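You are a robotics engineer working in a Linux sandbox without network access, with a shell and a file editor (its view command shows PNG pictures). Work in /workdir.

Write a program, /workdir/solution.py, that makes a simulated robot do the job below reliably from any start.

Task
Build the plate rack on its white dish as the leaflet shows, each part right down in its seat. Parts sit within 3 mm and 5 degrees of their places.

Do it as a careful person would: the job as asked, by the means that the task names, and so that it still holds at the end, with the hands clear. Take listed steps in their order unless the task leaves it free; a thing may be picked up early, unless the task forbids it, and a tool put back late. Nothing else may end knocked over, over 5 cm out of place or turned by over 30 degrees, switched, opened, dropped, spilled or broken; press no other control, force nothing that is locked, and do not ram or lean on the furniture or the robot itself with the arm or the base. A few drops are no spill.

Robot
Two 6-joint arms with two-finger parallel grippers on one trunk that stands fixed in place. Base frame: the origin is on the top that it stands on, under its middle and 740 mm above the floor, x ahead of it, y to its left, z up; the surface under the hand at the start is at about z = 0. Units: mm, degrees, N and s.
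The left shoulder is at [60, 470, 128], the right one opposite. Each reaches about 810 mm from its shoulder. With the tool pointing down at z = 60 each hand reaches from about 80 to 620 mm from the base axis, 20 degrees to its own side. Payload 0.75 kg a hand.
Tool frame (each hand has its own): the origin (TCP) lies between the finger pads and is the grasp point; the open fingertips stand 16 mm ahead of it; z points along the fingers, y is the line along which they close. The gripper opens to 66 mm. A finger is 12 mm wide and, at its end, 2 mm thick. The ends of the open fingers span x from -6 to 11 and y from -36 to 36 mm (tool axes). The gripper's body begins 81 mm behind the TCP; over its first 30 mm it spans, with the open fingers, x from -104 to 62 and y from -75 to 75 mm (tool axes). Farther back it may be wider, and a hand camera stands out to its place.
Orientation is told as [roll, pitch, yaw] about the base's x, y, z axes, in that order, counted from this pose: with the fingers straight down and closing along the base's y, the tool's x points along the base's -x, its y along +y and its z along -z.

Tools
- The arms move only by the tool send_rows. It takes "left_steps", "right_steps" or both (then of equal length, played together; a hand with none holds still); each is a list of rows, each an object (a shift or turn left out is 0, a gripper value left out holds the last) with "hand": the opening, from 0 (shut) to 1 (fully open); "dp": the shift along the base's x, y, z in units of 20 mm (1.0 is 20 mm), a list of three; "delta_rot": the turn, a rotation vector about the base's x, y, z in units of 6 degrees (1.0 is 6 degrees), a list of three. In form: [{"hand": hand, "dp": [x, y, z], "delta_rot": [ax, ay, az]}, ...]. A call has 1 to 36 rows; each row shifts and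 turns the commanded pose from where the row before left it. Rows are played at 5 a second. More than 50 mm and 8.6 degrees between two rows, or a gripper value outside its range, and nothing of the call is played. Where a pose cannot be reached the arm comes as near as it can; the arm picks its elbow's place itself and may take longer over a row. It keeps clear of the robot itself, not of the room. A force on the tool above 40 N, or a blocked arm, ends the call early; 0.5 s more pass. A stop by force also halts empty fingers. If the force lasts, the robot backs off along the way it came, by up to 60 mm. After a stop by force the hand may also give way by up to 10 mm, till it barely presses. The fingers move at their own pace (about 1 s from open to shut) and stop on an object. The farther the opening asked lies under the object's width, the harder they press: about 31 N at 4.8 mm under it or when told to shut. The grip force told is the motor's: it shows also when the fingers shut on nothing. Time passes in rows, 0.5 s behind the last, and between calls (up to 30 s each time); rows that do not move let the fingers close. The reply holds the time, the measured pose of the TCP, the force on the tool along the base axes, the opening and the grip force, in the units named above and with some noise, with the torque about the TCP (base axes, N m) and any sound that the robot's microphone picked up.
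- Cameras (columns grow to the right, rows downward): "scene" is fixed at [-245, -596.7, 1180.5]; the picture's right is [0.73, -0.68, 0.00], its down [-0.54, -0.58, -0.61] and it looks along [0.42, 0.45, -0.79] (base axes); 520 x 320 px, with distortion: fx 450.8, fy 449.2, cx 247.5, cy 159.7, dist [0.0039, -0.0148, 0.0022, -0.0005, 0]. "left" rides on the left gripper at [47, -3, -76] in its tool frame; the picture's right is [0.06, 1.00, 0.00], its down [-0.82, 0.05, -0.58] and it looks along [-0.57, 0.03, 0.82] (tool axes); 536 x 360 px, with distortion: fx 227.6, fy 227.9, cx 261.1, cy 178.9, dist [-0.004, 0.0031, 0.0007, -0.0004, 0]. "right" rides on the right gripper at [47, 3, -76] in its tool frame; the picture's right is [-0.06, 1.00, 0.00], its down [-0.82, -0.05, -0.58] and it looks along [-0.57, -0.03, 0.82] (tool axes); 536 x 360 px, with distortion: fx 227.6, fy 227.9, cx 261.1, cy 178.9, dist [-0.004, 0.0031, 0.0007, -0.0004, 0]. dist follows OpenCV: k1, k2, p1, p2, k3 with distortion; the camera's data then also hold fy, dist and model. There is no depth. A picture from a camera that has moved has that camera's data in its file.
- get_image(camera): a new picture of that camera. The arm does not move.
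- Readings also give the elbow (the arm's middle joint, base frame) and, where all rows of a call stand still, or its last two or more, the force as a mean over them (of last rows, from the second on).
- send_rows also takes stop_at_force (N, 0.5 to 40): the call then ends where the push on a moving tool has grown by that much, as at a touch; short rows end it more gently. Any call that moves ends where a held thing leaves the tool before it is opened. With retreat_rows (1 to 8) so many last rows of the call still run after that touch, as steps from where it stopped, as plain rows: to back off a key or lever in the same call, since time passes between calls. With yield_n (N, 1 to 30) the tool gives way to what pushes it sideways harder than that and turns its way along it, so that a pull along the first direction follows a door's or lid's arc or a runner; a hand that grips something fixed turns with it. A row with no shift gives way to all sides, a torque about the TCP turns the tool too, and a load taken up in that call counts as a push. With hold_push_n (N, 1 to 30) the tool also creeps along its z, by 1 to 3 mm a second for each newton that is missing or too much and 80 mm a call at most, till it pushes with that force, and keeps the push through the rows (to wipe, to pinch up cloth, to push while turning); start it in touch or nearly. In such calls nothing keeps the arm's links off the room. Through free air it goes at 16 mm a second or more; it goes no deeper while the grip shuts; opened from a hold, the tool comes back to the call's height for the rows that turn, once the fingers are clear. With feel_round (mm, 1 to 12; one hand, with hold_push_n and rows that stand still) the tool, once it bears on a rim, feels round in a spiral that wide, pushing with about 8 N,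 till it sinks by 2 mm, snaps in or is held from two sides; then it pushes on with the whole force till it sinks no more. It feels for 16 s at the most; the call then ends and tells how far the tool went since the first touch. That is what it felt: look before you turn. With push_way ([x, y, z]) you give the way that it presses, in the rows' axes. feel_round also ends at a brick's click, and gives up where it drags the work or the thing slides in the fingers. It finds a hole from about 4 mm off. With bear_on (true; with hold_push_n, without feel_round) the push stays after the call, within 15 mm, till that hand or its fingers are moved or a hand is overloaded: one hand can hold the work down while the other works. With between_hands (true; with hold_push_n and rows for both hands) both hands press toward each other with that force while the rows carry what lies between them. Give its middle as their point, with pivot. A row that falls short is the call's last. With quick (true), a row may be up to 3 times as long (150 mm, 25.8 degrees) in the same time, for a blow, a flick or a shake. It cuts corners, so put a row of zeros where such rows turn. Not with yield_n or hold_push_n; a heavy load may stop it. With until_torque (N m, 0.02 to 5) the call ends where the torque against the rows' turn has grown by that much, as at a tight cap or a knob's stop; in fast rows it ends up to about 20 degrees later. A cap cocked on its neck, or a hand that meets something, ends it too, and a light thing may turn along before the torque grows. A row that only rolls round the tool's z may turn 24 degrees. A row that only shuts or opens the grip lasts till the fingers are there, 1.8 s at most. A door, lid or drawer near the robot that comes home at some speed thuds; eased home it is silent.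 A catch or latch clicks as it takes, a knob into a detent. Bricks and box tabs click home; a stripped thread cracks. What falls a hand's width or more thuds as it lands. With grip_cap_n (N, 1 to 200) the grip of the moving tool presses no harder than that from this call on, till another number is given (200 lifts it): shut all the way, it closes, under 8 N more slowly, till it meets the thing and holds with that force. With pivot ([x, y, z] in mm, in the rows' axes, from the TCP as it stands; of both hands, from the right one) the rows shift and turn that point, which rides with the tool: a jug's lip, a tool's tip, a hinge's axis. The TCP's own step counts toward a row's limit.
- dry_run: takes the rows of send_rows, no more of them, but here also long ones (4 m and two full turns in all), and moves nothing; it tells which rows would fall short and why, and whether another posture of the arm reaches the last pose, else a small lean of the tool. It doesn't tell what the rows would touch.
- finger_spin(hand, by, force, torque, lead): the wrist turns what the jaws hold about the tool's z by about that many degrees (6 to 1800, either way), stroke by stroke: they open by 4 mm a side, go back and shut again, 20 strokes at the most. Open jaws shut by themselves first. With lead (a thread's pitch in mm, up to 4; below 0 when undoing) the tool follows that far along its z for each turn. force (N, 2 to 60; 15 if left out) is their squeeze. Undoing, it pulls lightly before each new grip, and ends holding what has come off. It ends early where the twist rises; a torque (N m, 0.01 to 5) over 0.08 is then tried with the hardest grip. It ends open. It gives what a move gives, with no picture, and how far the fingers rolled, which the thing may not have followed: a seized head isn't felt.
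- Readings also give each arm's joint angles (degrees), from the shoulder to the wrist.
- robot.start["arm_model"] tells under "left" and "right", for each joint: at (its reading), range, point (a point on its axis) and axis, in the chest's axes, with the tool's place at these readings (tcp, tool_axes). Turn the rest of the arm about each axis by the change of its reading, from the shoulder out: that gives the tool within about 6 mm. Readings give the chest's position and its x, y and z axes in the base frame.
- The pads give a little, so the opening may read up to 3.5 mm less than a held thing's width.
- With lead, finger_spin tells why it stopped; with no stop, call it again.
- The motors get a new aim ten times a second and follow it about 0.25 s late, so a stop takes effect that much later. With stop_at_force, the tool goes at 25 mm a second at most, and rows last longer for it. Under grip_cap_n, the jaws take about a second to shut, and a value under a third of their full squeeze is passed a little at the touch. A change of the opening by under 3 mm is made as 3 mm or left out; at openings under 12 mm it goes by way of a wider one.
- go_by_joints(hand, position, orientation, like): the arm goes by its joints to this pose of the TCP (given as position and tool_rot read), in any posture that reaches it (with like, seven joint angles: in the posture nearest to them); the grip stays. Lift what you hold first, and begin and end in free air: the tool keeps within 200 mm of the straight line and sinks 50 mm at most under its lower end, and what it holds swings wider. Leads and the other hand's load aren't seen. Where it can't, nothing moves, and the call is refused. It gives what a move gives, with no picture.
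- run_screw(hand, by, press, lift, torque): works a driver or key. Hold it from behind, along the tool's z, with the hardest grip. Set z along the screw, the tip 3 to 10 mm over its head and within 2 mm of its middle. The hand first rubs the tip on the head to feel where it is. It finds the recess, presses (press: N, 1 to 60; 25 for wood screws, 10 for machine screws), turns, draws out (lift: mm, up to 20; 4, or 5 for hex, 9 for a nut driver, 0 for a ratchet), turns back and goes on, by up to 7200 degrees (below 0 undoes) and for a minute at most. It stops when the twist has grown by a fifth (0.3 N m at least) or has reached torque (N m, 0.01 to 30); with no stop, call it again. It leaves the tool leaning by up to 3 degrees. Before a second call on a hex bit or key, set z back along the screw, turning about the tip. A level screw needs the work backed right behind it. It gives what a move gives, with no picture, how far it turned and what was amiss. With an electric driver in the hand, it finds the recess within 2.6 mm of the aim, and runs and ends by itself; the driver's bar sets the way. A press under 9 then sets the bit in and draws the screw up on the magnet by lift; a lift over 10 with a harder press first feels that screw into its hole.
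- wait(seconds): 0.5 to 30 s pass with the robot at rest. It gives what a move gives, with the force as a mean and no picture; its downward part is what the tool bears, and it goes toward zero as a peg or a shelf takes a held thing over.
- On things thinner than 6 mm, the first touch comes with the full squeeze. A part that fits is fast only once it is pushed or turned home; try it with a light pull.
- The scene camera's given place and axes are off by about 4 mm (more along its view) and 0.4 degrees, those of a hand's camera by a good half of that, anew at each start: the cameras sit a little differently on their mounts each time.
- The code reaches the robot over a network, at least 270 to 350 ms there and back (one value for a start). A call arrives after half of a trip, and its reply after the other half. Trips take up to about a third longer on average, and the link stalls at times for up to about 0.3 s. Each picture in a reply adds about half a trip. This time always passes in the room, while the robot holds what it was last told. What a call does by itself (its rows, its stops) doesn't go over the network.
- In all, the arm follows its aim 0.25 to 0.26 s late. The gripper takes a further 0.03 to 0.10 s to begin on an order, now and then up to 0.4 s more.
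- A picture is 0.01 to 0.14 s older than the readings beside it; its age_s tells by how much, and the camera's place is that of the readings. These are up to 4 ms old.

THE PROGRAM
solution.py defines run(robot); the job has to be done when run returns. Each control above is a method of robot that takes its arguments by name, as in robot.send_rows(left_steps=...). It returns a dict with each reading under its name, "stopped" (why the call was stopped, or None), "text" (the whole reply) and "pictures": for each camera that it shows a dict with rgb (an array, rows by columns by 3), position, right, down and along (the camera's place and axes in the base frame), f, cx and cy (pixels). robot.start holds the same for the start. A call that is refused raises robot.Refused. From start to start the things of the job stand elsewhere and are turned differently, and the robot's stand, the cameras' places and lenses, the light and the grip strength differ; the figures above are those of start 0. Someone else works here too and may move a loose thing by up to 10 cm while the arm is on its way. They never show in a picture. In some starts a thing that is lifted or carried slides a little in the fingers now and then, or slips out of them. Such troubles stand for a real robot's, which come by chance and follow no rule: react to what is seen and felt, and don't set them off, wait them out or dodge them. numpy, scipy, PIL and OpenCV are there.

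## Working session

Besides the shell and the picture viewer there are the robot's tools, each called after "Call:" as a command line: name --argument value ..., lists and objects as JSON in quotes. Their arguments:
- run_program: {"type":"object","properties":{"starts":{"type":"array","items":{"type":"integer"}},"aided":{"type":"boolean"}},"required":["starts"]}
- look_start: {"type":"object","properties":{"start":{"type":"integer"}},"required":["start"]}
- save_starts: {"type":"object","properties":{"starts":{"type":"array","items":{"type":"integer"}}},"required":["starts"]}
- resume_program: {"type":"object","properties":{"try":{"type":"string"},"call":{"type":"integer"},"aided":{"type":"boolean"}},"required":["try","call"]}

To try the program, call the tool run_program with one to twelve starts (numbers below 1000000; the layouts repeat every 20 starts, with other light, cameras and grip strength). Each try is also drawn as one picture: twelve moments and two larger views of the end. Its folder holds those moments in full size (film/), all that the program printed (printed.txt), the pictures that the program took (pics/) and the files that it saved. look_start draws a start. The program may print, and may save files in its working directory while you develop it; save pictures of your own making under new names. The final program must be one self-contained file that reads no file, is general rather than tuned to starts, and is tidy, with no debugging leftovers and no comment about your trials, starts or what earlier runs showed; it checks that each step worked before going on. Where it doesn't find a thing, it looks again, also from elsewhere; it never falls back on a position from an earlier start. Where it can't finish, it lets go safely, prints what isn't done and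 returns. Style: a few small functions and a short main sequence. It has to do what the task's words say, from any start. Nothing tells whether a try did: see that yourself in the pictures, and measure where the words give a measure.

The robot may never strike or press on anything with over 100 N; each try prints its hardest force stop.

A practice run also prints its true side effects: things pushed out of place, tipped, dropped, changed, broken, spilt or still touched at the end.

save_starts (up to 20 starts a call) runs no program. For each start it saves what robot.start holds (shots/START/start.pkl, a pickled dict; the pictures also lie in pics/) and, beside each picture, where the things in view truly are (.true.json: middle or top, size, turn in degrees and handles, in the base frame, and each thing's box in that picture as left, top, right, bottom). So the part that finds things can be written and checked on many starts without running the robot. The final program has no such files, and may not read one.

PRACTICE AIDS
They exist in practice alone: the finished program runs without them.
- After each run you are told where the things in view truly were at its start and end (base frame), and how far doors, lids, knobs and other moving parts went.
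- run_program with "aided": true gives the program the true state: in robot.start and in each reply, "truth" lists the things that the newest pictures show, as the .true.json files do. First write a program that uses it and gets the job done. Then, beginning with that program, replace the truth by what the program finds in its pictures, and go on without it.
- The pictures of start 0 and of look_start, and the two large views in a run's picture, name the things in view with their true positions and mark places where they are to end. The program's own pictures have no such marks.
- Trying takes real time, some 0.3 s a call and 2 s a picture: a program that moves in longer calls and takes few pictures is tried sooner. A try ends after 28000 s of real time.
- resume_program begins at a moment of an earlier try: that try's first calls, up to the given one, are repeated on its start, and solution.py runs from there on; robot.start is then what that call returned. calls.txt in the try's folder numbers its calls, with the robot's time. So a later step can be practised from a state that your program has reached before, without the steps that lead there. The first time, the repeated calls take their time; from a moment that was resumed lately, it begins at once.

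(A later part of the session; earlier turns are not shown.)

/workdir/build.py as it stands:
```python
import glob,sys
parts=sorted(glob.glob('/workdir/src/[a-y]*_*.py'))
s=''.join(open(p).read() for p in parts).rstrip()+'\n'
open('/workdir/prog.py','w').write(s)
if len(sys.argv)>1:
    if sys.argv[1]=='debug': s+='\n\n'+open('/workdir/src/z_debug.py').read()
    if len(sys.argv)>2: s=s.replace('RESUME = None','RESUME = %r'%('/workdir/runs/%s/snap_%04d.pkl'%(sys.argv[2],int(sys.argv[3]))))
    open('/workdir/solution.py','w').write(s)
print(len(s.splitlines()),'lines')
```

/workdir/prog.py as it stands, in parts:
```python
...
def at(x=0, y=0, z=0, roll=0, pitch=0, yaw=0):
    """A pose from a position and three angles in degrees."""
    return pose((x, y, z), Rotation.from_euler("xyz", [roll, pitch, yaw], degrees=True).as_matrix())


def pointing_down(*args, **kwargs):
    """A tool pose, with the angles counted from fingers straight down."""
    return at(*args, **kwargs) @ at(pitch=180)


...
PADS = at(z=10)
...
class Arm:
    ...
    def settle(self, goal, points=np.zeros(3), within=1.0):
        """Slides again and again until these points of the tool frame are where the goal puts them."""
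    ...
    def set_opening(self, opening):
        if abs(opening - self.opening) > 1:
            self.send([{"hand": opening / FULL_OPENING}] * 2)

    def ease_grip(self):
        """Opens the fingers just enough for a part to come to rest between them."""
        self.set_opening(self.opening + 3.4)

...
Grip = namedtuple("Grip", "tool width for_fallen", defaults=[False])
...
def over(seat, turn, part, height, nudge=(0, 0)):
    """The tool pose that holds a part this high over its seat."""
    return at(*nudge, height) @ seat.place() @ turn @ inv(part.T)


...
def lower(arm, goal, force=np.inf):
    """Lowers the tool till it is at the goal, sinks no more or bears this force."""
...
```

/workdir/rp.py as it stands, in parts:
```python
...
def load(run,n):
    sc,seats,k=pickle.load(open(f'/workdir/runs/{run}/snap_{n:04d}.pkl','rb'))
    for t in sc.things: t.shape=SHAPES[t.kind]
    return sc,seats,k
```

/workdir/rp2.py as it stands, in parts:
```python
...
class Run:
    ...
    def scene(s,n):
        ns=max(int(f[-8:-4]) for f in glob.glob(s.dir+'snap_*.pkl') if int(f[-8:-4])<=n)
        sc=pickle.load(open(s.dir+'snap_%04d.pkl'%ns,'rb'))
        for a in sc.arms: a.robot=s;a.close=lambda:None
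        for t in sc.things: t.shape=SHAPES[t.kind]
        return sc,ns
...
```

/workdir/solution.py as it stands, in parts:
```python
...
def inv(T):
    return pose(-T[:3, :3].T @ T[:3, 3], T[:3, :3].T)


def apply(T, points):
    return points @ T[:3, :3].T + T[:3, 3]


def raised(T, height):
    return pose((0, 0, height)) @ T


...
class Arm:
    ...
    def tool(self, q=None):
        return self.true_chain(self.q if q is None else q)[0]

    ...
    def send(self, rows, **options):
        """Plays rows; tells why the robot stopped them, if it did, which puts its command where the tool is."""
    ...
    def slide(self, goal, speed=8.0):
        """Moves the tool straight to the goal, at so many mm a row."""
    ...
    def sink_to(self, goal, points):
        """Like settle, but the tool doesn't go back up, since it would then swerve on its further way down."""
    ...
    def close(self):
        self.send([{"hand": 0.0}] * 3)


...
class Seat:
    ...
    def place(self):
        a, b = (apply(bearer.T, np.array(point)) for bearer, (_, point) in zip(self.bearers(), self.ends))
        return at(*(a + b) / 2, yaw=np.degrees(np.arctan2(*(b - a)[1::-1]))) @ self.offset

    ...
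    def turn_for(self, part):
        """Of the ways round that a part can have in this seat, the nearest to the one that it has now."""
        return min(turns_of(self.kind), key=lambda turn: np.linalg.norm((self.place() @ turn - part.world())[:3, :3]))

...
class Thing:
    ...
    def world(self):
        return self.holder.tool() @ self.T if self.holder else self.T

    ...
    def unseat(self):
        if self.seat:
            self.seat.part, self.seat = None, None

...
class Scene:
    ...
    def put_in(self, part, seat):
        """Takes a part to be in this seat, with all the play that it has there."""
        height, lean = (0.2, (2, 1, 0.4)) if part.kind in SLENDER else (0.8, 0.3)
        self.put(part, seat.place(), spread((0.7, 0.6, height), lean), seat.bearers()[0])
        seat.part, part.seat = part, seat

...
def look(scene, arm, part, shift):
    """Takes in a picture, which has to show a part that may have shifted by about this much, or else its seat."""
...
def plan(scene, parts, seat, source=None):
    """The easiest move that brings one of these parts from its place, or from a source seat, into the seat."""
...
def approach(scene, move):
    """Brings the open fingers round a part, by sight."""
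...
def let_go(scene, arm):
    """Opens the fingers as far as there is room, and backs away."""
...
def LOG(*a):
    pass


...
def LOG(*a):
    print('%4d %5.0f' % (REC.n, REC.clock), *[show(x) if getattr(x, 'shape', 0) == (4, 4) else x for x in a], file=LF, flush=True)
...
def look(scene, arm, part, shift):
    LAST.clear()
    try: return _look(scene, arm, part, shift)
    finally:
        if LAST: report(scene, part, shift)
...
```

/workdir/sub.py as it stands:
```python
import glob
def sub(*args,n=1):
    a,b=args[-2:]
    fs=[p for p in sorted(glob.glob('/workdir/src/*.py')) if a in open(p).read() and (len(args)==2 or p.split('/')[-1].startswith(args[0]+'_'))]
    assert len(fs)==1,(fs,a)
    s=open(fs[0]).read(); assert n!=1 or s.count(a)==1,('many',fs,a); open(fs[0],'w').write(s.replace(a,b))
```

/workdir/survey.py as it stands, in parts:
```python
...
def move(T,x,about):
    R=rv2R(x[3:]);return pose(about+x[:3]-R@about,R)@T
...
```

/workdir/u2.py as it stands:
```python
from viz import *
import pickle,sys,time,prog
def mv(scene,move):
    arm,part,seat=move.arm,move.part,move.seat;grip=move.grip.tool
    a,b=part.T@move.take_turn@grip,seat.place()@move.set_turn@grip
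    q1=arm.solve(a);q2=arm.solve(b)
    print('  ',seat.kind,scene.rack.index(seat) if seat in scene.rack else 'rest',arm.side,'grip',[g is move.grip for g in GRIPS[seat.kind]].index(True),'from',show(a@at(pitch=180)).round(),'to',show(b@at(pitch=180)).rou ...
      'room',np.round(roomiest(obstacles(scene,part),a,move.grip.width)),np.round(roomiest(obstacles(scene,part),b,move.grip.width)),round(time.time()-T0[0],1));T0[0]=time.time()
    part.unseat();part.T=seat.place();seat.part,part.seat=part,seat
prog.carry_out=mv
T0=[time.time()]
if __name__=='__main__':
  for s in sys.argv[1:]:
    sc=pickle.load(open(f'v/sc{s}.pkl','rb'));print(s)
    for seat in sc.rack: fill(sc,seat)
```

```bash
cd /workdir && grep -E 'STATE|=== move|SETBACK|TROUB' runs/020_start31/log.txt | sed -e 's/  */ /g' -e 's/\[ /[/g' -e 's/STATE //' -e 's/yaw [-0-9.]* //' | cut -d' ' -f4- | awk '/=== move/{print "--",$5; next} /^(settled|cage|cage2|away)/{print}' | sed -e 's/true \[[0-9]* /T[/' -e 's/\. / /g' | cut -c1-120
```

```text
-- plain
settled top [-0.8 95.8] foot -0.3 pad [-0.9 95.1] op 4.4 F [-0.3, -0.2, 1.1] 
cage top [-1.3 96 ] foot -0.1 pad [-1.1 93.8] op 7.0 F [-1.1, -1.0, -0.2] true [306 -36 103.] tilt 0 
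away top [4.6 95.8] foot 0.3 pad [-17.9 130.3] op 66.0 F [0.0, -0.3, -2.3] true [306 -33 103.] tilt 3 
-- twice
settled top [-0.3 97.3] foot -0.2 pad [-1 96.8] op 4.4 F [0.9, -0.1, 0.9] 
cage top [-0.4 96 ] foot 0.0 pad [-0.8 95.6] op 7.0 F [0.7, -0.4, 2.8] true [305 -5 103.] tilt 0 
cage2 top [0.7 96 ] foot 0.2 pad [-1 94.3] op 7.0 F [-0.9, 1.7, 0.5] true [305 -5 103.] tilt 0 
away top [-5.5 95.8] foot -0.4 pad [15.4 128.5] op 65.6 F [0.3, -1.7, -1.7] true [305 -8 103.] tilt 3 
-- twice15
settled top [-0.3 96.9] foot -0.1 pad [-1.1 96.3] op 4.4 F [0.8, -1.3, 1.0] 
cage top [0.2 96 ] foot 0.1 pad [-1.1 95.7] op 7.0 F [-0.2, -1.3, 1.6] true [305 25 103.] tilt 0 
cage2 top [-0.5 96 ] foot 0.1 pad [-1.9 95.2] op 7.0 F [0.1, 0.5, 0.2] true [305 25 103.] tilt 1 
away top [-6.1 95.8] foot -0.7 pad [7 133.6] op 66.0 F [1.4, -0.6, -1.7] true [305 22 103.] tilt 4 
-- twice
settled top [-0.1 96.6] foot -0.1 pad [0.2 95.1] op 4.4 F [-0.8, 1.1, 1.2] 
cage top [-1 96.] foot -0.1 pad [0.2 93.8] op 7.0 F [-0.4, 0.0, 1.5] true [306 -36 103.] tilt 0 
cage2 top [-1.1 96 ] foot -0.1 pad [-0.3 92.3] op 7.0 F [-0.2, -1.5, 0.1] true [306 -36 103.] tilt 1 
away top [0 95.9] foot 0.5 pad [-19.4 131.2] op 65.6 F [1.4, 1.6, -0.2] true [306 -36 103.] tilt 0 
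-- twice15
settled top [0.3 95.9] foot 0.1 pad [-0.8 94.1] op 4.4 F [2.5, -4.9, 0.1] 
cage top [-0.3 96 ] foot -0.0 pad [-0.8 94.3] op 7.0 F [3.1, -3.7, 0.8] true [305 -5 103.] tilt 0 
cage2 top [0.3 96 ] foot 0.0 pad [-0.2 94.6] op 7.0 F [1.8, -1.2, -0.4] true [305 -5 103.] tilt 0 
away top [-6.2 95.8] foot -0.4 pad [9.4 131.7] op 66.0 F [0.3, 0.2, -2.2] true [305 -8 103.] tilt 4 
-- plain
settled top [-0.5 99.4] foot -0.7 pad [-1.5 98.1] op 4.4 F [-1.5, 2.2, -1.2] 
cage top [-2 96.] foot -0.0 pad [-1.8 98.7] op 7.0 F [0.2, 0.0, 0.0] true [305 24 103.] tilt 1 
away top [0.1 95.9] foot -0.2 pad [15.3 134.1] op 65.6 F [1.6, -1.4, -1.3] true [305 25 103.] tilt 0 
-- twice15
settled top [-0.2 95.9] foot 0.3 pad [-0.4 96 ] op 4.4 F [1.0, 3.4, 5.2] 
cage top [-0.3 96 ] foot 0.0 pad [-1.1 96.1] op 7.0 F [0.0, -0.4, -0.4] true [305 -35 103.] tilt 0 
cage2 top [-0.1 96 ] foot 0.0 pad [-1 96.3] op 7.0 F [1.2, 1.0, 0.0] true [305 -35 103.] tilt 0 
away top [0.1 95.9] foot 0.6 pad [-14 135.3] op 65.6 F [0.0, 0.3, -2.6] true [305 -35 103.] tilt 0 
-- plain
settled top [-0 96.3] foot 0.6 pad [-0.5 95.8] op 4.4 F [0.7, -0.3, 1.3] 
cage top [-0.1 96 ] foot 0.0 pad [-0.6 94.8] op 7.0 F [-0.6, 0.9, -0.3] true [305 -5 103.] tilt 0 
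away top [-0.4 95.9] foot -0.1 pad [15.4 133 ] op 65.6 F [0.7, -1.8, -0.3] true [305 -5 103.] tilt 0 
-- twice
settled top [-0.3 96.5] foot 0.0 pad [-1.1 95.4] op 4.4 F [0.2, -1.2, 1.2] 
cage top [-0.4 96 ] foot -0.0 pad [-1.2 94.3] op 7.0 F [0.1, 0.4, 0.9] true [305 24 103.] tilt 0 
cage2 top [-0.4 96 ] foot -0.0 pad [-1.8 93.5] op 7.0 F [0.3, 0.3, 0.8] true [305 25 103.] tilt 0 
away top [-0.1 95.9] foot -0.1 pad [15.5 132.6] op 65.6 F [1.0, -1.4, -1.1] true [305 25 103.] tilt 0 
-- plain
settled top [-0.2 95.8] foot 0.5 pad [-0 95.] op 4.4 F [-1.1, -1.4, -0.5] 
cage top [-0.1 96 ] foot 0.0 pad [0 94.] op 7.0 F [-2.4, -1.3, -0.4] true [305 -36 103.] tilt 1 
away top [0.1 95.9] foot 0.5 pad [-18.5 131.5] op 65.6 F [0.3, 1.3, -0.9] true [305 -35 103.] tilt 0 
-- twice
settled top [-0.6 96.9] foot -0.6 pad [-1.6 95.6] op 4.4 F [0.6, -0.6, 0.9] 
cage top [-0.1 96 ] foot -0.0 pad [-1.6 95.2] op 7.0 F [0.0, 0.5, 1.0] true [305 -5 103.] tilt 0 
cage2 top [-0.4 96 ] foot -0.0 pad [-2 94.1] op 7.0 F [0.9, -2.0, 0.9] true [305 -6 103.] tilt 1 
away top [-0.1 95.9] foot -0.2 pad [15.6 133.2] op 65.6 F [1.3, -1.9, -0.5] true [305 -5 103.] tilt 0 
-- twice15
settled top [-0.8 95.9] foot -1.0 pad [-1.3 95.9] op 4.4 F [1.8, -0.2, 5.3] 
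cage top [-0.5 96 ] foot 0.0 pad [-1.7 94.8] op 7.0 F [-0.1, -0.4, 0.7] true [305 24 103.] tilt 0 
cage2 top [-0.6 96 ] foot -0.1 pad [-1.5 94.1] op 7.0 F [-0.4, 0.0, 0.4] true [305 24 103.] tilt 0 
away top [-0.3 96 ] foot -0.6 pad [9.6 134.2] op 66.0 F [1.1, -1.3, -0.5] true [305 24 103.] tilt 0 
-- twice
settled top [-0 96.7] foot 0.6 pad [0.1 96.1] op 4.4 F [0.0, 0.9, 1.4] 
cage top [-0.6 96 ] foot -0.0 pad [-0.5 94.2] op 7.0 F [-0.9, -2.1, -1.0] true [305 -36 103.] tilt 1 
cage2 top [-0.6 96 ] foot 0.0 pad [-0.3 93.9] op 7.0 F [1.1, 0.1, 1.0] true [305 -35 103.] tilt 1 
away top [0.4 95.9] foot 0.4 pad [-17.9 132.4] op 66.0 F [0.6, 1.6, -1.8] true [305 -35 103.] tilt 0 
-- twice15
settled top [0.1 96 ] foot 0.2 pad [-1.1 93.5] op 4.4 F [-2.1, 3.9, 0.5] 
cage top [-0.9 96 ] foot -0.0 pad [-1.7 93.8] op 7.0 F [-0.1, 3.1, -0.6] true [305 -6 103.] tilt 0 
cage2 top [-0.7 96 ] foot 0.0 pad [-2 93.7] op 7.0 F [-2.1, 1.8, -0.9] true [305 -6 103.] tilt 0 
away top [-0.6 96 ] foot -0.1 pad [7.4 134.2] op 65.6 F [1.0, -2.1, -0.7] true [305 -6 103.] tilt 0 
-- plain
settled top [-0.5 96.9] foot -0.4 pad [-1.3 95.9] op 4.4 F [0.6, -0.4, 1.6] 
cage top [-0 96.] foot 0.2 pad [-1.4 95.3] op 7.0 F [0.0, -0.2, 1.2] true [305 24 103.] tilt 0 
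away top [-0.1 95.9] foot 0.3 pad [16.2 133.5] op 65.6 F [1.1, -1.2, 0.4] true [305 25 103.] tilt 0 
-- twice15
settled top [0.4 96.6] foot -0.3 pad [-0.9 93.7] op 4.4 F [3.1, -6.3, 1.7] 
cage top [-0.2 96 ] foot 0.0 pad [-0.8 94 ] op 7.0 F [2.3, -3.6, 0.0] true [305 -36 103.] tilt 0 
cage2 top [-0.2 96 ] foot 0.0 pad [-0.7 94.4] op 7.0 F [2.6, -3.3, 1.1] true [305 -36 103.] tilt 0 
away top [-0.1 96 ] foot -0.4 pad [8.1 133.1] op 65.6 F [2.2, -2.9, -0.5] true [305 -36 103.] tilt 0 
-- plain
settled top [0.1 96.9] foot 0.2 pad [-0.6 96.1] op 4.4 F [1.4, -0.2, 1.3] 
cage top [-0.5 96 ] foot 0.0 pad [-0.9 95.5] op 7.0 F [-0.8, 0.2, 1.9] true [305 -6 103.] tilt 0 
away top [-0.3 95.9] foot -0.2 pad [16.6 133.1] op 65.6 F [0.6, -0.8, -2.0] true [305 -6 103.] tilt 0 
-- twice
settled top [-0.2 96.7] foot -0.1 pad [-1.2 95 ] op 4.4 F [0.8, 0.3, 2.2] 
cage top [-0 96.] foot 0.1 pad [-1.6 94.5] op 7.0 F [-0.4, 0.9, 1.4] true [305 24 103.] tilt 0 
cage2 top [-0.2 96 ] foot 0.1 pad [-2.3 93.6] op 7.0 F [-0.6, 0.3, 0.5] true [305 24 103.] tilt 0 
away top [-0.1 96 ] foot -0.0 pad [14.8 133.4] op 65.6 F [0.3, -0.1, -1.4] true [305 24 103.] tilt 0 
-- plain
settled top [0.4 95.9] foot 0.4 pad [0.3 95.7] op 4.4 F [-0.5, -1.2, -0.1] 
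cage top [-0.3 96 ] foot -0.0 pad [0.3 95.6] op 7.0 F [-2.2, -2.9, -0.5] true [306 -36 103.] tilt 0 
away top [-0 95.9] foot 0.3 pad [-16.3 132.5] op 66.0 F [0.3, 0.7, -1.5] true [306 -36 103.] tilt 0 
-- twice
settled top [-0.8 95.6] foot -1.0 pad [-1.1 95.6] op 4.4 F [1.6, -1.5, 3.4] 
cage top [-0.4 96 ] foot -0.0 pad [-1.1 95.5] op 7.0 F [1.7, -1.4, 0.6] true [305 -6 103.] tilt 0 
cage2 top [-0.3 96 ] foot 0.0 pad [-1.1 95.1] op 7.0 F [0.3, -1.5, 1.2] true [305 -6 103.] tilt 0 
away top [-0.5 96 ] foot 0.1 pad [15.1 133.4] op 66.0 F [0.5, -0.3, -0.9] true [305 -6 103.] tilt 0 
-- twice15
settled top [-0.6 96.2] foot -0.0 pad [-1.4 95.2] op 4.4 F [0.7, -0.5, 1.4] 
cage top [-0.4 96 ] foot 0.1 pad [-1.9 94 ] op 7.0 F [-0.6, 0.3, 0.6] true [305 24 103.] tilt 0 
cage2 top [-0.7 96 ] foot -0.0 pad [-1.6 92.6] op 7.0 F [0.9, -0.8, 0.9] true [305 24 103.] tilt 0 
away top [-0.6 96 ] foot -0.5 pad [8.7 134.4] op 65.6 F [0.9, -1.8, -2.4] true [305 24 103.] tilt 0 
-- twice
settled top [-0.5 96.4] foot 0.1 pad [-0.7 96.5] op 4.4 F [0.8, 1.3, 2.1] 
cage top [-0.8 96 ] foot -0.0 pad [-0.9 96.1] op 7.0 F [0.0, -1.2, 2.0] true [306 -36 103.] tilt 0 
cage2 top [-0.7 96 ] foot -0.0 pad [-1.2 95.6] op 7.0 F [-0.6, -0.7, 0.1] true [306 -36 103.] tilt 0 
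away top [-0.4 95.9] foot 0.4 pad [-19.9 130.7] op 65.8 F [1.0, 1.4, -1.3] true [306 -36 103.] tilt 0 
-- twice15
```

```bash
cd /workdir && grep -E 'STATE|=== move' runs/020_start31/log.txt | sed -e 's/  */ /g' -e 's/\[ /[/g' -e 's/STATE //' -e 's/yaw [-0-9.]* //' | awk '/=== move/{k++} k==1||k==2||k==3||k==5' | sed -e 's/true \[[0-9]* /T[/' -e 's/\. / /g' | cut -c1-130; cat rc.py; python rc.py 020_start31 25 60 | cut -c1-200
```

```text
 239 0 === move hoop 4 plain right grip 0
 264 606 in top [-0.8 95.8] foot -0.3 pad [-0.9 95.1] op 4.4 F [-0.3, -0.2, 1.1] true [306 -36 104.] tilt 1 
 264 606 settled top [-0.8 95.8] foot -0.3 pad [-0.9 95.1] op 4.4 F [-0.3, -0.2, 1.1] 
 266 608 cage top [-1.3 96 ] foot -0.1 pad [-1.1 93.8] op 7.0 F [-1.1, -1.0, -0.2] true [306 -36 103.] tilt 0 
 268 611 open top [4.6 95.8] foot 0.5 pad [-1.1 93.6] op 22.0 F [0.2, -0.6, 0.7] true [306 -33 103.] tilt 3 
 271 616 away top [4.6 95.8] foot 0.3 pad [-17.9 130.3] op 66.0 F [0.0, -0.3, -2.3] true [306 -33 103.] tilt 3 
 271 616 === move hoop 4 twice left grip 0
 296 671 in top [-0.3 97.3] foot -0.2 pad [-1 96.8] op 4.4 F [0.9, -0.1, 0.9] true [305 -5 105.] tilt 0 
 296 671 settled top [-0.3 97.3] foot -0.2 pad [-1 96.8] op 4.4 F [0.9, -0.1, 0.9] 
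 298 673 cage top [-0.4 96 ] foot 0.0 pad [-0.8 95.6] op 7.0 F [0.7, -0.4, 2.8] true [305 -5 103.] tilt 0 
 301 677 cage2 top [0.7 96 ] foot 0.2 pad [-1 94.3] op 7.0 F [-0.9, 1.7, 0.5] true [305 -5 103.] tilt 0 
 303 679 open top [-5.7 95.8] foot -0.4 pad [-1.2 93.2] op 22.0 F [0.5, -1.1, 1.3] true [305 -8 103.] tilt 4 
 307 686 away top [-5.5 95.8] foot -0.4 pad [15.4 128.5] op 65.6 F [0.3, -1.7, -1.7] true [305 -8 103.] tilt 3 
 307 686 === move hoop 4 twice15 left grip 0
 329 726 in top [-0.3 96.9] foot -0.1 pad [-1.1 96.3] op 4.4 F [0.8, -1.3, 1.0] true [305 25 105.] tilt 0 
 329 726 settled top [-0.3 96.9] foot -0.1 pad [-1.1 96.3] op 4.4 F [0.8, -1.3, 1.0] 
 331 728 cage top [0.2 96 ] foot 0.1 pad [-1.1 95.7] op 7.0 F [-0.2, -1.3, 1.6] true [305 25 103.] tilt 0 
 334 732 cage2 top [-0.5 96 ] foot 0.1 pad [-1.9 95.2] op 7.0 F [0.1, 0.5, 0.2] true [305 25 103.] tilt 1 
 336 734 open top [-6 95.8] foot 0.2 pad [-1.7 93.8] op 22.0 F [1.2, -1.6, 0.2] true [305 22 103.] tilt 4 
 339 740 away top [-6.1 95.8] foot -0.7 pad [7 133.6] op 66.0 F [1.4, -0.6, -1.7] true [305 22 103.] tilt 4 
 374 807 === move hoop 4 twice15 left grip 0
 398 859 in top [-1.9 96.1] foot -1.2 pad [-3 94.3] op 4.4 F [1.1, -1.2, 7.2] true [305 -6 103.] tilt 1 
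 399 862 settled top [0.3 95.9] foot 0.1 pad [-0.8 94.1] op 4.4 F [2.5, -4.9, 0.1] 
 401 864 cage top [-0.3 96 ] foot -0.0 pad [-0.8 94.3] op 7.0 F [3.1, -3.7, 0.8] true [305 -5 103.] tilt 0 
 404 868 cage2 top [0.3 96 ] foot 0.0 pad [-0.2 94.6] op 7.0 F [1.8, -1.2, -0.4] true [305 -5 103.] tilt 0 
 406 870 open top [-6.4 95.8] foot 0.4 pad [-0.2 95 ] op 22.0 F [1.5, -3.0, 0.3] true [305 -8 103.] tilt 4 
 410 877 away top [-6.2 95.8] foot -0.4 pad [9.4 131.7] op 66.0 F [0.3, 0.2, -2.2] true [305 -8 103.] tilt 4 
import pickle,sys,numpy as np
np.set_printoptions(suppress=True,linewidth=200,precision=1)
R=pickle.load(open(f'runs/{sys.argv[1]}/rec.pkl','rb'));off=int(sys.argv[4]) if len(sys.argv)>4 else 0
for n,(name,kw,o) in enumerate(R,1+off):
    if int(sys.argv[2])<=n<=int(sys.argv[3]) and name!='get_image':
        s='left' if 'left_steps' in kw or kw.get('hand')=='left' else 'right';rows=kw.get(s+'_steps',[])
        print(n,name[:4],s[0],len(rows),'dp',sum(np.array(r.get('dp',[0,0,0]))*20. for r in rows),'dr',sum(np.array(r.get('delta_rot',[0,0,0]))*6. for r in rows),{k:v for k,v in kw.items() if 'steps' not in k} or '',[round(r['hand']*66) for r in rows if 'hand' in r][:1] or '','->',o[s+'_position'],o[s+'_tool_rot'],'F',o[s+'_ft_force'],o[s+'_opening'],o['clock'],o['stopped'] or '')
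26 send r 2 dp [0. 0. 0.] dr [0. 0. 0.]  [8] -> [305.5, -43.4, 153.5] [-23.2, 1.3, -177.9] F [-1.1, -1.0, -0.2] 7.0 608.5 
28 send r 2 dp [0. 0. 0.] dr [0. 0. 0.]  [22] -> [305.6, -43.4, 153.2] [-23.2, 1.4, -177.8] F [0.2, -0.6, 0.7] 22.0 610.7 
30 send r 9 dp [  0.5 -17.   49.4] dr [ 1.5 -1.3  0. ]   -> [305.4, -59.3, 188.3] [-23.3, 1.3, -177.7] F [0.7, 0.1, -2.2] 22.0 614.3 
31 send r 2 dp [0. 0. 0.] dr [0. 0. 0.]  [66] -> [306.6, -59.9, 189.6] [-23.2, 1.5, -178.1] F [0.0, -0.3, -2.3] 66.0 616.0 
33 send r 36 dp [ -97.3 -323.2   73.6] dr [ -32.3   43.9 -167.3]   -> [212.3, -379.9, 280.2] [0.9, 9.8, 9.8] F [2.2, 0.6, 1.6] 66.0 625.2 
34 send r 6 dp [ -9.7 -10.3   1.4] dr [-2.1  0.8 -7.7]   -> [201.6, -390.8, 282.7] [-1.2, 10.7, 1.7] F [2.1, 1.1, 2.0] 66.0 627.2 
35 send l 24 dp [  98.8 -396.2  -82.5] dr [-27.1  -9.5  -1.8]   -> [302.8, 12.7, 193.0] [-23.6, -2.0, -1.0] F [0.3, 0.3, 2.5] 66.0 632.8 
37 send l 2 dp [0. 0. 0.] dr [0. 0. 0.]  [22] -> [303.1, 12.7, 190.7] [-23.4, -2.0, -0.9] F [-0.3, 0.5, 0.4] 21.6 635.5 
38 send l 7 dp [  0.8  -8.3 -19.3] dr [-0.1 -0.  -0.2]   -> [304.0, 5.4, 173.0] [-23.7, -2.3, -1.2] F [0.3, -0.5, 1.7] 21.6 637.7 
40 send l 7 dp [  1.9 -12.   -9.8] dr [-0.7 -0.4  0.2]   -> [303.4, -4.1, 158.2] [-23.4, -1.9, -1.2] F [-1.7, 2.7, -0.5] 21.6 641.1 
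42 send l 5 dp [0.4 5.5 8.5] dr [-0.7 -0.8  0. ]   -> [304.2, -3.6, 156.4] [-23.8, -2.5, -1.1] F [3.4, -4.8, 0.4] 21.6 643.7 
43 send l 3 dp [0. 0. 0.] dr [0. 0. 0.]  [0] -> [304.7, -3.1, 156.7] [-23.8, -2.6, -1.1] F [0.6, -2.6, -0.9] 4.4 645.5 
44 send l 13 dp [ 2.2  1.7 53.4] dr [-0.5 -0.4  0.8]   -> [307.0, -3.2, 203.9] [-23.9, -2.7, -0.5] F [-0.1, -0.7, -3.0] 4.4 648.9 
46 send l 5 dp [ -2.4  -4.5 -17.3] dr [2.1 0.7 0.5]   -> [305.3, -4.5, 202.4] [-23.2, -2.7, 0.2] F [-2.0, 3.6, -1.7] 4.4 652.1 
48 send l 6 dp [ -1.1   1.  -16.3] dr [ 0.9  0.3 -0.1]   -> [304.8, -3.9, 189.9] [-22.6, -2.6, 0.3] F [-1.6, 1.9, -1.0] 4.4 655.4 
50 send l 5 dp [ 1.1  0.4 -4.3] dr [-0.1  0.3  0.1]   -> [305.2, -3.7, 187.4] [-22.5, -2.5, 0.2] F [0.2, -1.5, 0.8] 4.4 658.5 
52 send l 5 dp [-2.2 -0.9 -0.4] dr [-0.5 -0.3 -0.3]   -> [305.5, -3.9, 184.0] [-22.6, -2.6, 0.0] F [0.3, -1.6, 1.1] 4.4 661.6 
53 send l 8 dp [ -0.2  -0.7 -11.3] dr [ 0.4  0.3 -0. ]   -> [304.2, -4.6, 175.5] [-22.6, -2.6, -0.1] F [0.1, -0.1, 2.4] 4.4 664.0 
54 send l 6 dp [ 2.8  1.4 -3. ] dr [-0.   0.   0.3]   -> [305.0, -4.5, 172.1] [-22.7, -2.5, -0.2] F [1.1, -0.8, 1.4] 4.4 666.0 
55 send l 6 dp [-2.1 -0.9 -3.2] dr [ 0.2 -0.1 -0. ]   -> [305.4, -4.8, 169.0] [-22.7, -2.5, 0.0] F [0.2, -0.4, 2.6] 4.4 668.0 
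56 send l 9 dp [ -1.4  -0.4 -11. ] dr [-0.1  0.1 -0.4]   -> [304.4, -4.6, 158.4] [-22.8, -2.5, -0.3] F [0.9, -0.1, 0.9] 4.4 670.7 
58 send l 2 dp [0. 0. 0.] dr [0. 0. 0.]  [8] -> [304.2, -4.6, 157.3] [-22.7, -2.4, -0.3] F [0.7, -0.4, 2.8] 7.0 673.1 
60 send l 3 dp [0. 0. 0.] dr [0. 0. 0.]  [0] -> [304.0, -4.6, 156.9] [-22.6, -2.4, -0.2] F [-1.1, 3.5, 1.5] 4.4 675.6 
```

```bash
cd /workdir && python - <<'EOF'
import pickle,glob,collections
for run in ['020_start31','018_start33','018_start39','017_start14','018_start27']:
    R=pickle.load(open(f'runs/{run}/rec.pkl','rb')); C=collections.Counter(); last={'left':66,'right':66}
    for name,kw,o in R:
        if name!='send_rows': continue
        s='left' if 'left_steps' in kw else 'right'; h=[r['hand'] for r in kw[s+'_steps'] if 'hand' in r]
        if h and 0<h[0]<.9: C[(round(last[s]),round(h[0]*66,1),o[s+'_opening'],round(o[s+'_finger_force']))]+=1
        last[s]=o[s+'_opening']
    print(run,' '.join('%s>%s=%s(%sN)x%d'%(*k,n) for k,n in sorted(C.items())))
EOF
grep -E 'STATE (in|cage) ' runs/020_start31/log.txt | sed -n 11,12p
```

```text
020_start31 4>7.8=7.0(0N)x40 7>21.8=22.0(0N)x24 22>17.8=18.0(0N)x6 66>17.8=17.6(0N)x1 66>17.8=18.0(0N)x2 66>17.8=18.4(0N)x1 66>21.8=21.6(0N)x8 66>21.8=21.8(0N)x4 66>21.8=22.0(0N)x4 66>21.8=22.2(0N)x2 66>21.8=22.4(0N)x2
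018_start33 5>8.0=7.3(0N)x5 5>8.6=8.7(0N)x1 6>8.8=9.2(0N)x4 7>17.8=18.4(0N)x1 7>21.8=22.3(0N)x4 9>21.8=21.8(0N)x1 9>21.8=22.1(0N)x1 9>21.8=22.3(0N)x3 9>26.0=25.7(0N)x6 9>26.0=25.8(0N)x1 16>32.0=31.6(0N)x1 16>32.0=31.8(0N)x1 18>34.0=33.5(0N)x2 66>21.8=21.4(0N)x2 66>21.8=21.8(0N)x1 66>21.8=21.9(0N)x3 66>21.8=22.1(0N)x1 66>21.8=22.3(0N)x3 66>26.0=25.7(0N)x5 66>26.0=25.8(0N)x1 66>26.0=26.0(0N)x1 66>28.0=28.1(0N)x1 66>32.0=31.6(0N)x1 66>34.0=34.0(0N)x2
018_start39 2>18.8=19.1(0N)x1 3>6.3=6.6(0N)x1 3>20.0=19.9(0N)x1 5>8.1=9.0(0N)x4 6>8.7=9.0(0N)x4 7>21.8=21.4(0N)x1 9>21.8=21.8(0N)x8 9>26.0=25.4(0N)x3 9>26.0=25.7(0N)x2 9>26.0=26.5(0N)x1 16>32.0=31.6(0N)x2 18>34.0=34.3(0N)x2 66>18.8=19.1(0N)x1 66>20.0=19.5(0N)x1 66>21.8=21.4(0N)x5 66>21.8=21.8(0N)x1 66>21.8=22.2(0N)x3 66>24.0=24.2(0N)x1 66>26.0=25.4(0N)x2 66>26.0=25.7(0N)x3 66>26.0=26.1(0N)x1 66>32.0=32.0(0N)x1 66>34.0=33.9(0N)x2
017_start14 0>21.8=22.0(0N)x1 3>20.0=20.0(0N)x1 3>21.8=22.0(0N)x1 5>21.8=21.8(0N)x11 9>26.0=25.8(0N)x5 16>32.0=31.6(0N)x2 18>34.0=32.8(0N)x1 18>34.0=33.6(0N)x1 39>56.0=56.3(0N)x1 66>20.0=19.7(0N)x1 66>21.8=21.5(0N)x6 66>21.8=21.8(0N)x5 66>21.8=22.0(0N)x1 66>21.8=22.3(0N)x1 66>26.0=25.8(0N)x4 66>26.0=26.1(0N)x1 66>28.0=28.1(0N)x1 66>32.0=31.6(0N)x1 66>34.0=33.9(0N)x2 66>56.0=55.7(0N)x1
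018_start27 0>3.4=3.8(0N)x1 4>17.8=17.6(0N)x1 5>8.6=9.0(0N)x1 9>21.8=22.1(0N)x1 16>32.0=31.7(0N)x2 17>34.0=34.2(0N)x1 18>34.0=34.6(0N)x1 66>21.8=21.8(0N)x1 66>21.8=22.1(0N)x1 66>26.0=25.9(0N)x1 66>28.0=28.2(0N)x1 66>32.0=31.7(0N)x1 66>34.0=33.9(0N)x1
 434   920 STATE in top [-1.  98.1] foot -1.6 pad [-2.  96.9] op 4.4 F [0.1, 1.6, 0.8] true [305.  24. 107.] yaw -89.0 tilt 0 
 437   925 STATE cage top [-2. 96.] foot -0.0 pad [-1.8 98.7] op 7.0 F [0.2, 0.0, 0.0] true [305.  24. 103.] yaw -89.0 tilt 1 
```

```bash
cd /workdir && cat > exp1.py <<'EOF'

def experiment(scene):
    rng = np.random.default_rng(1)
    def top_of(arm, part, seat):
        scene.put_in(part, seat); look(scene, arm, part, 0)
        return apply(inv(seat.place()) @ part.world(), np.array([0, 0, 96.]))[1]
    def hand(arm, mm, n=2): arm.send([{"hand": mm / 66}] * n); return arm.opening
    for k in (1, 2):
        seat = scene.rack[4 + k]; part = seat.part
        part.unseat(); move = plan(scene, [part], seat); arm = move.arm
        LOG('=== move hoop 4', arm.side, 'grip 0')
        approach(scene, move); hold = inv(part.T) @ arm.tool(); hold = seat.turn_for(part) @ move.take_turn @ move.grip.tool
        for trial in range(42):
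            variant = 'abcdef'[trial % 6]
            if trial % 6 == 0:
                arm.slide(raised(seat.place() @ hold, 6)); arm.sink_to(raised(seat.place() @ hold, 1), np.array([[0, 0, 10.]]))
            arm.close(); pad = apply(inv(seat.place()) @ arm.tool(), np.array([0, 0, 10.])); ops = [arm.opening]; mid = ''
            if variant == 'b': ops.append(hand(arm, 7.8))
            if variant == 'c': ops += [hand(arm, 7.8), hand(arm, 11)]
            if variant == 'd': ops.append(hand(arm, 9.2))
            if variant == 'e': ops.append(hand(arm, 7.8)); arm.robot.wait(seconds=4)
            if variant == 'f': ops.append(hand(arm, 9.2)); arm.robot.wait(seconds=4)
            if variant in 'cdf': mid = round(top_of(arm, part, seat), 1)
            hand(arm, 21.8)
            LOG('STATE', variant, 'pad', pad[1:].round(1), 'ops', ops, 'mid', mid, 'end', round(top_of(arm, part, seat), 1))
        let_go(scene, arm)
EOF
python build.py debug 018_start31 239 && cat exp1.py >> solution.py
```

```text
1686 lines
```

Call:
resume_program --try "018_start31" --call 239

```text
start 31: the program ran to its end; ended at 1303 s after 459 calls; force stops 0; side effects: none; picture: runs/021_start31/film.png
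truly, at the start (base frame, mm): cross bar middle [423.0, 362.0, 36.0], turned -96.0 degrees; cross bar middle [478.0, 296.0, 36.0], turned 88.0 degrees; long rail middle [446.0, -1.0, 34.0], turned -90.0 degrees; long rail middle [492.0, -1.0, 34.0], turned -90.0 degrees; plate hoop middle [291.0, 404.0, 69.0], turned -90.0 degrees; plate hoop middle [291.0, 368.0, 69.0], turned -90.0 degrees; plate hoop middle [291.0, 332.0, 69.0], turned -90.0 degrees; plate hoop middle [291.0, 296.0, 69.0], turned -90.0 degrees; plate hoop middle [291.0, 260.0, 69.0], turned -90.0 degrees; plate hoop middle [291.0, 224.0, 69.0], turned -90.0 degrees; glass peg middle [451.0, -239.0, 75.0], turned -90.0 degrees; glass peg middle [451.0, -287.0, 75.0], turned -90.0 degrees; glass peg middle [451.0, -335.0, 75.0], turned -90.0 degrees; glass peg middle [451.0, -383.0, 75.0], turned -90.0 degrees; cutlery cup middle [290.0, -278.0, 59.0], turned -105.0 degrees; cup divider middle [299.0, -366.0, 66.0], turned -90.0 degrees
truly, at the end (base frame, mm): cross bar middle [306.0, 139.0, 42.0], turned 0.0 degrees; cross bar middle [306.0, -61.0, 42.0], turned -180.0 degrees; long rail middle [261.0, 39.0, 56.0], turned -90.0 degrees; long rail middle [350.0, 40.0, 56.0], turned -90.0 degrees; plate hoop middle [291.0, 404.0, 69.0], turned -90.0 degrees; plate hoop middle [305.0, -5.0, 103.0], turned -90.0 degrees; plate hoop middle [305.0, -35.0, 103.0], turned -89.0 degrees; plate hoop middle [305.0, 27.0, 103.0], turned -90.0 degrees; plate hoop middle [291.0, 260.0, 69.0], turned -90.0 degrees; plate hoop middle [291.0, 224.0, 69.0], turned -90.0 degrees; glass peg middle [451.0, -239.0, 75.0], turned -90.0 degrees; glass peg middle [451.0, -287.0, 75.0], turned -90.0 degrees;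 glass peg middle [451.0, -335.0, 75.0], turned -90.0 degrees; glass peg middle [451.0, -383.0, 75.0], turned -90.0 degrees; cutlery cup middle [290.0, -278.0, 59.0], turned -105.0 degrees; cup divider middle [301.0, -366.0, 66.0], turned -90.0 degrees
Not in its seat: hoop, hoop, hoop, peg, peg, peg, peg, cup, divider.
calls 698 clock 1302.5 cpu 83
```

```bash
cd /workdir; grep -E 'STATE|=== move|SETBACK|TROUB' $(ls -d runs/* | tail -1)/log.txt | sed -e 's/  */ /g' -e 's/\[ /[/g' -e 's/STATE //' -e 's/ops .4.4,* *//' | cut -d' ' -f4- | paste - - - | cut -c1-170
```

```text
=== move hoop 4 left grip 0	a pad [1. 96.3] ] mid end -4.3	b pad [1.1 97. ] 7.0] mid end 0.2
c pad [1.5 97.6] 7.0, 11.0] mid -0.0 end 0.1	d pad [1.7 98.7] 9.0] mid 0.4 end 0.2	e pad [1.1 100.2] 7.0] mid end -0.0
f pad [0.7 101.7] 9.0] mid -0.4 end 0.2	a pad [0.7 95.1] ] mid end 0.0	b pad [1.5 93.4] 7.0] mid end -0.6
c pad [1.2 92.7] 7.0, 11.0] mid 3.6 end 3.5	d pad [1.3 92.1] 9.0] mid 3.1 end 3.2	e pad [1.4 91.9] 6.8] mid end 3.3
f pad [1.6 91.4] ops [2.4, 9.0] mid 5.5 end 5.4	a pad [0.8 98.9] ] mid end -0.2	b pad [1.1 98.5] 7.0] mid end -5.1
c pad [0.7 99.4] 7.0, 11.0] mid 0.1 end 0.2	d pad [2.2 100. ] 9.0] mid 0.0 end -0.0	e pad [2. 101.] 7.0] mid end 0.0
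f pad [2.2 102.3] 8.8] mid 0.3 end 0.0	a pad [-0.4 95.9] ] mid end -5.9	b pad [0.7 94.2] 7.0] mid end -3.6
c pad [2.4 92.2] 6.8, 10.8] mid 4.1 end 4.1	d pad [1.7 91.9] 8.8] mid 4.1 end 4.1	e pad [0.5 92. ] 7.0] mid end 3.4
f pad [1.1 91.1] ops [2.8, 9.4] mid 1.2 end 3.9	a pad [0.6 93.7] ] mid end 3.8	b pad [1.5 91.7] ops [4.2, 8.6] mid end 5.0
c pad [1.4 91.3] ops [2.2, 8.4, 11.6] mid 4.9 end 4.9	d pad [1.2 90.9] ops [2.8, 9.8] mid 5.2 end 5.2	e pad [1.2 90.7] ops [2.8, 7.6] mid end 5.1
f pad [0.6 90.1] ops [2.8, 9.8] mid 3.7 end 3.7	a pad [-0.2 98. ] ] mid end 0.1	b pad [0.3 97.9] 7.0] mid end -6.1
c pad [0.4 98.9] 7.0, 11.0] mid 0.2 end 0.2	d pad [0.4 100. ] 9.0] mid 0.2 end -6.1	e pad [0.6 100.8] 7.0] mid end -6.0
f pad [-0.1 104.1] ops [0.0, 10.0] mid -6.0 end -6.1	a pad [1.3 93.7] ] mid end 3.9	b pad [1.3 92.9] 7.0] mid end 3.4
c pad [1.1 92.7] 7.0, 11.0] mid 3.1 end 3.1	d pad [1.3 92.5] 9.0] mid 1.0 end 3.4	e pad [1.2 92.2] 7.0] mid end 2.8
f pad [0.8 91.9] 8.8] mid 3.1 end 3.0	=== move hoop 4 left grip 0	a pad [0.7 96.6] ] mid end -0.4
b pad [0.9 96.4] 7.0] mid end -4.9	c pad [1. 94.6] 7.0, 11.0] mid -0.5 end -0.4	d pad [1.7 93.4] 9.0] mid 3.1 end 3.1
e pad [1.6 93.1] 7.0] mid end 3.0	f pad [1.2 92.5] 9.0] mid 3.1 end 3.1	a pad [0.8 96.3] ] mid end -0.1
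b pad [0.2 96.7] 7.0] mid end -0.2	c pad [0.8 96.3] 7.0, 11.0] mid 0.1 end 0.1	d pad [0.9 97.3] 9.0] mid 0.3 end 0.2
e pad [1. 97.8] 7.0] mid end -5.6	f pad [1.1 98.9] 9.0] mid 0.3 end 0.3	a pad [-0.3 96.9] ] mid end 0.0
b pad [-0.7 97.1] 7.0] mid end -6.1	c pad [-1.1 97.3] 7.0, 11.0] mid -4.4 end -5.6	d pad [-1.5 97.1] 9.0] mid -0.0 end -6.0
e pad [-1.6 96.8] 7.0] mid end 0.5	f pad [-1.8 96.3] 9.0] mid -0.1 end 0.4	a pad [0.9 95.2] ] mid end -0.2
b pad [1.2 94.2] 7.0] mid end 3.5	c pad [1.3 93.2] 7.0, 11.0] mid 2.9 end 2.9	d pad [2.1 92.2] 9.0] mid 3.5 end 3.4
e pad [1.9 92.1] 7.0] mid end 3.5	f pad [1.5 91.9] 8.8] mid 3.5 end 3.5	a pad [0.4 96.4] ] mid end -4.5
b pad [0.9 97.3] 7.0] mid end 0.1	c pad [1.3 98. ] 7.0, 11.0] mid -2.8 end -0.0	d pad [1.8 98.8] 9.0] mid 0.1 end 0.1
e pad [2.1 100.1] 7.0] mid end -6.1	f pad [1.5 100.4] 9.0] mid 0.2 end 0.1	a pad [-0.8 95.6] ] mid end -6.1
b pad [-1.4 94.8] 7.0] mid end -6.3	c pad [-0.6 92.4] 7.0, 11.0] mid -1.3 end -4.8	d pad [-0.6 91.9] 8.8] mid 3.6 end 3.6
e pad [-0. 91.3] ops [2.8, 8.0] mid end 5.5	f pad [-0.2 91.2] ops [2.8, 9.8] mid 4.9 end 4.9	a pad [1.1 95.2] ] mid end 4.1
b pad [1.9 93.6] 7.0] mid end 3.4	c pad [2.4 92.1] 7.0, 11.0] mid 4.5 end 4.6	d pad [2.3 91.7] 8.8] mid 5.1 end 5.1
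e pad [2.1 91.6] 6.8] mid end 4.8	f pad [2.3 91.3] ops [2.6, 9.0] mid 5.6 end 5.6	
```

```bash
cd /workdir && export OMP_NUM_THREADS=1 && cat > e6.py <<'EOF'
from sub import sub
sub('''    def ease_grip(self):
        """Opens the fingers just enough for a part to come to rest between them."""
        self.set_opening(self.opening + 3.4)

''','')
sub('''        if part.kind == "hoop":
            arm.ease_grip()
''','')
sub('''def let_go(scene, arm):''','''def cage(arm, seated):
    """Lets a hoop come to rest between barely open fingers, clear of the one that would tip it as they open."""
    arm.set_opening(9.0)
    for _ in range(5):
        aside = (inv(arm.tool()) @ seated @ PADS)[1, 3] + 0.6
        LOG('  cage', round(aside, 1), arm.opening)
        if abs(aside) < 0.8:
            break
        arm.slide(arm.tool() @ at(y=aside))
    arm.send([{}] * 3)


def let_go(scene, arm):''')
sub('''    arm.settle(raised(seated, arm.tool()[2, 3] - seated[2, 3]), within=1.0 if part.kind == "hoop" else 2.5)
''','''    if part.kind == "hoop":
        cage(arm, seated)
    else:
        arm.settle(raised(seated, arm.tool()[2, 3] - seated[2, 3]), within=2.5)
''')
sub('''    lower(arm, over(seat, turn, arm.held, 0), 5)''','''    lower(arm, over(seat, turn, arm.held, 0.7), 5)''')
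sub('''    "hoop": [Grip(pointing_down(0, 0, 96, roll=roll) @ at(z=-10), 5.8) for roll in (-25, 25)]''','''    "hoop": [Grip(pointing_down(0, 0, 96, roll=-25) @ at(z=-10), 5.8)]''')
EOF
python e6.py; python build.py; grep -h -E "entered|  sink|after lower|  lower" runs/020_start31/log.txt | sed -e 's/  */ /g' | cut -d' ' -f4- | head -60 | paste - - - - - - | cut -c1-260; python u8.py 0 7 12 2>&1 | tail -12 | cut -c1-200
```

```text
1588 lines
sink [0.2 0.8 1.1 0.2 0.8 1. ]	entered 2 [ 1.6 18.3] 0.4	entered 5.5 [ 0.4 15.7] 0.7	entered 9 [ 0.8 10.2] 1.1	lower [ 0.2 -0.6 -0. ] 1.1	after lower [ 0.6 -0.1]
sink [0.7 0.4 1.7 0.7 0.3 1.8]	entered 2 [ 0.5 17.7] 2.4	entered 5.5 [ 0.5 14.3] 1.4	entered 9 [ 0.9 11.2] 2.6	lower [0.1 0. 0.4] 0.9	after lower [0.4 1.3]
sink [-0.2 -0.3 0.2 -0.2 -0.6 0.1]	entered 2 [ 0.8 17.1] -0.6	entered 5.5 [ 1.4 13.7] -1.5	entered 9 [ 0.8 13.6] 0.3	lower [0.2 0.1 0.7] 1.0	after lower [0.4 1. ]
sink [-1.6 -0.2 -0.9 -1.6 -0.5 -0.6]	sink [-0.1 -0.3 -3. -0.1 0.1 -2.7]	entered 2 [ 0.6 20.4] -0.2	entered 5.5 [ 0.6 13.8] 1.4	entered 9 [ 0.3 11.6] 1.1	lower [-0.1 0.1 0.9] 1.2
after lower [0.4 1.1]	sink [0.3 0.3 0.2 0.3 0.1 0.1]	entered 2 [ 0.4 19.6] 0.0	entered 5.5 [ 0.2 17.6] 1.8	entered 9 [ 0.5 13.5] 0.9	lower [ 0.1 -1.4 -0.5] 7.2
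after lower [1.6 0.2]	sink [-0.7 0.3 -0.7 -0.7 0.4 -0.8]	entered 2 [ 1. 19.5] 1.5	entered 5.5 [ 0.6 14.5] 2.5	entered 9 [ 0.4 10.7] -0.5	lower [-0.3 0.7 1.8] 1.6
lower [ 0.4 -0.3 1.2] 0.8	after lower [1.9 2.3]	sink [-0.1 -0.2 0.2 -0.1 -0.2 0.5]	entered 2 [ 1.2 19.6] 0.8	entered 5.5 [ 2. 11.] -0.7	entered 9 [ 0.6 10.6] -1.1
lower [-0.4 1.1 2.8] 1.6	lower [ 0.5 0.1 -0.5] 5.2	after lower [0.3 0.2]	sink [-0. -1. 0. -0. -1. -0.]	sink [-0.7 -0.3 -1.4 -0.7 -0.4 -1.5]	entered 2 [ 0.3 19.1] 1.2
entered 5.5 [ 0.8 16.1] 0.6	entered 9 [ 0.7 11. ] 1.4	lower [ 0.1 0.7 -0.6] 1.3	after lower [0.7 0.4]	sink [ 0.1 -0.2 -0.3 0. -0. -0.3]	entered 2 [ 0.6 19.6] 0.7
entered 5.5 [ 0.3 15.3] 0.9	entered 9 [ 0.4 11.5] 1.6	lower [0.1 0.2 0.1] 1.2	after lower [0.2 0.6]	sink [-0. 0. -2.1 -0. -0. -2.5]	entered 2 [ 0.6 17.8] 1.7
0 b0l1/8 b1l0/7 r2l0/5 r3l3/8 h4l0/8 h5l0/8 h6l0/8 h7l0/8 h8l0/8 h9l0/8 p13r0/8 p10l0/8 p13r0/8 p11l0/8 p12r0/8 p13r0/8 c14r0/8 d15r0/8
7 b0l9/3 b1l0/8 r2l0/5 r3l3/8 h4l0/8 h5l0/8 h6l0/8 h7l0/8 h8l0/8 h9l0/8 p13r0/8 p10l0/8 p13r0/8 p11l0/8 p12r0/8 p13r0/8 c14r0/8 d15r0/8
12 b0l1/8 b1l0/8 r2r0/7 r3r0/8 h4l0/8 h5l0/8 h6l0/8 h7l0/8 h8l0/8 h9l0/8 p13r0/8 p10l0/8 p13r0/8 p11l0/8 p12r0/8 p13r0/8 c14r0/8 d15r0/8
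```

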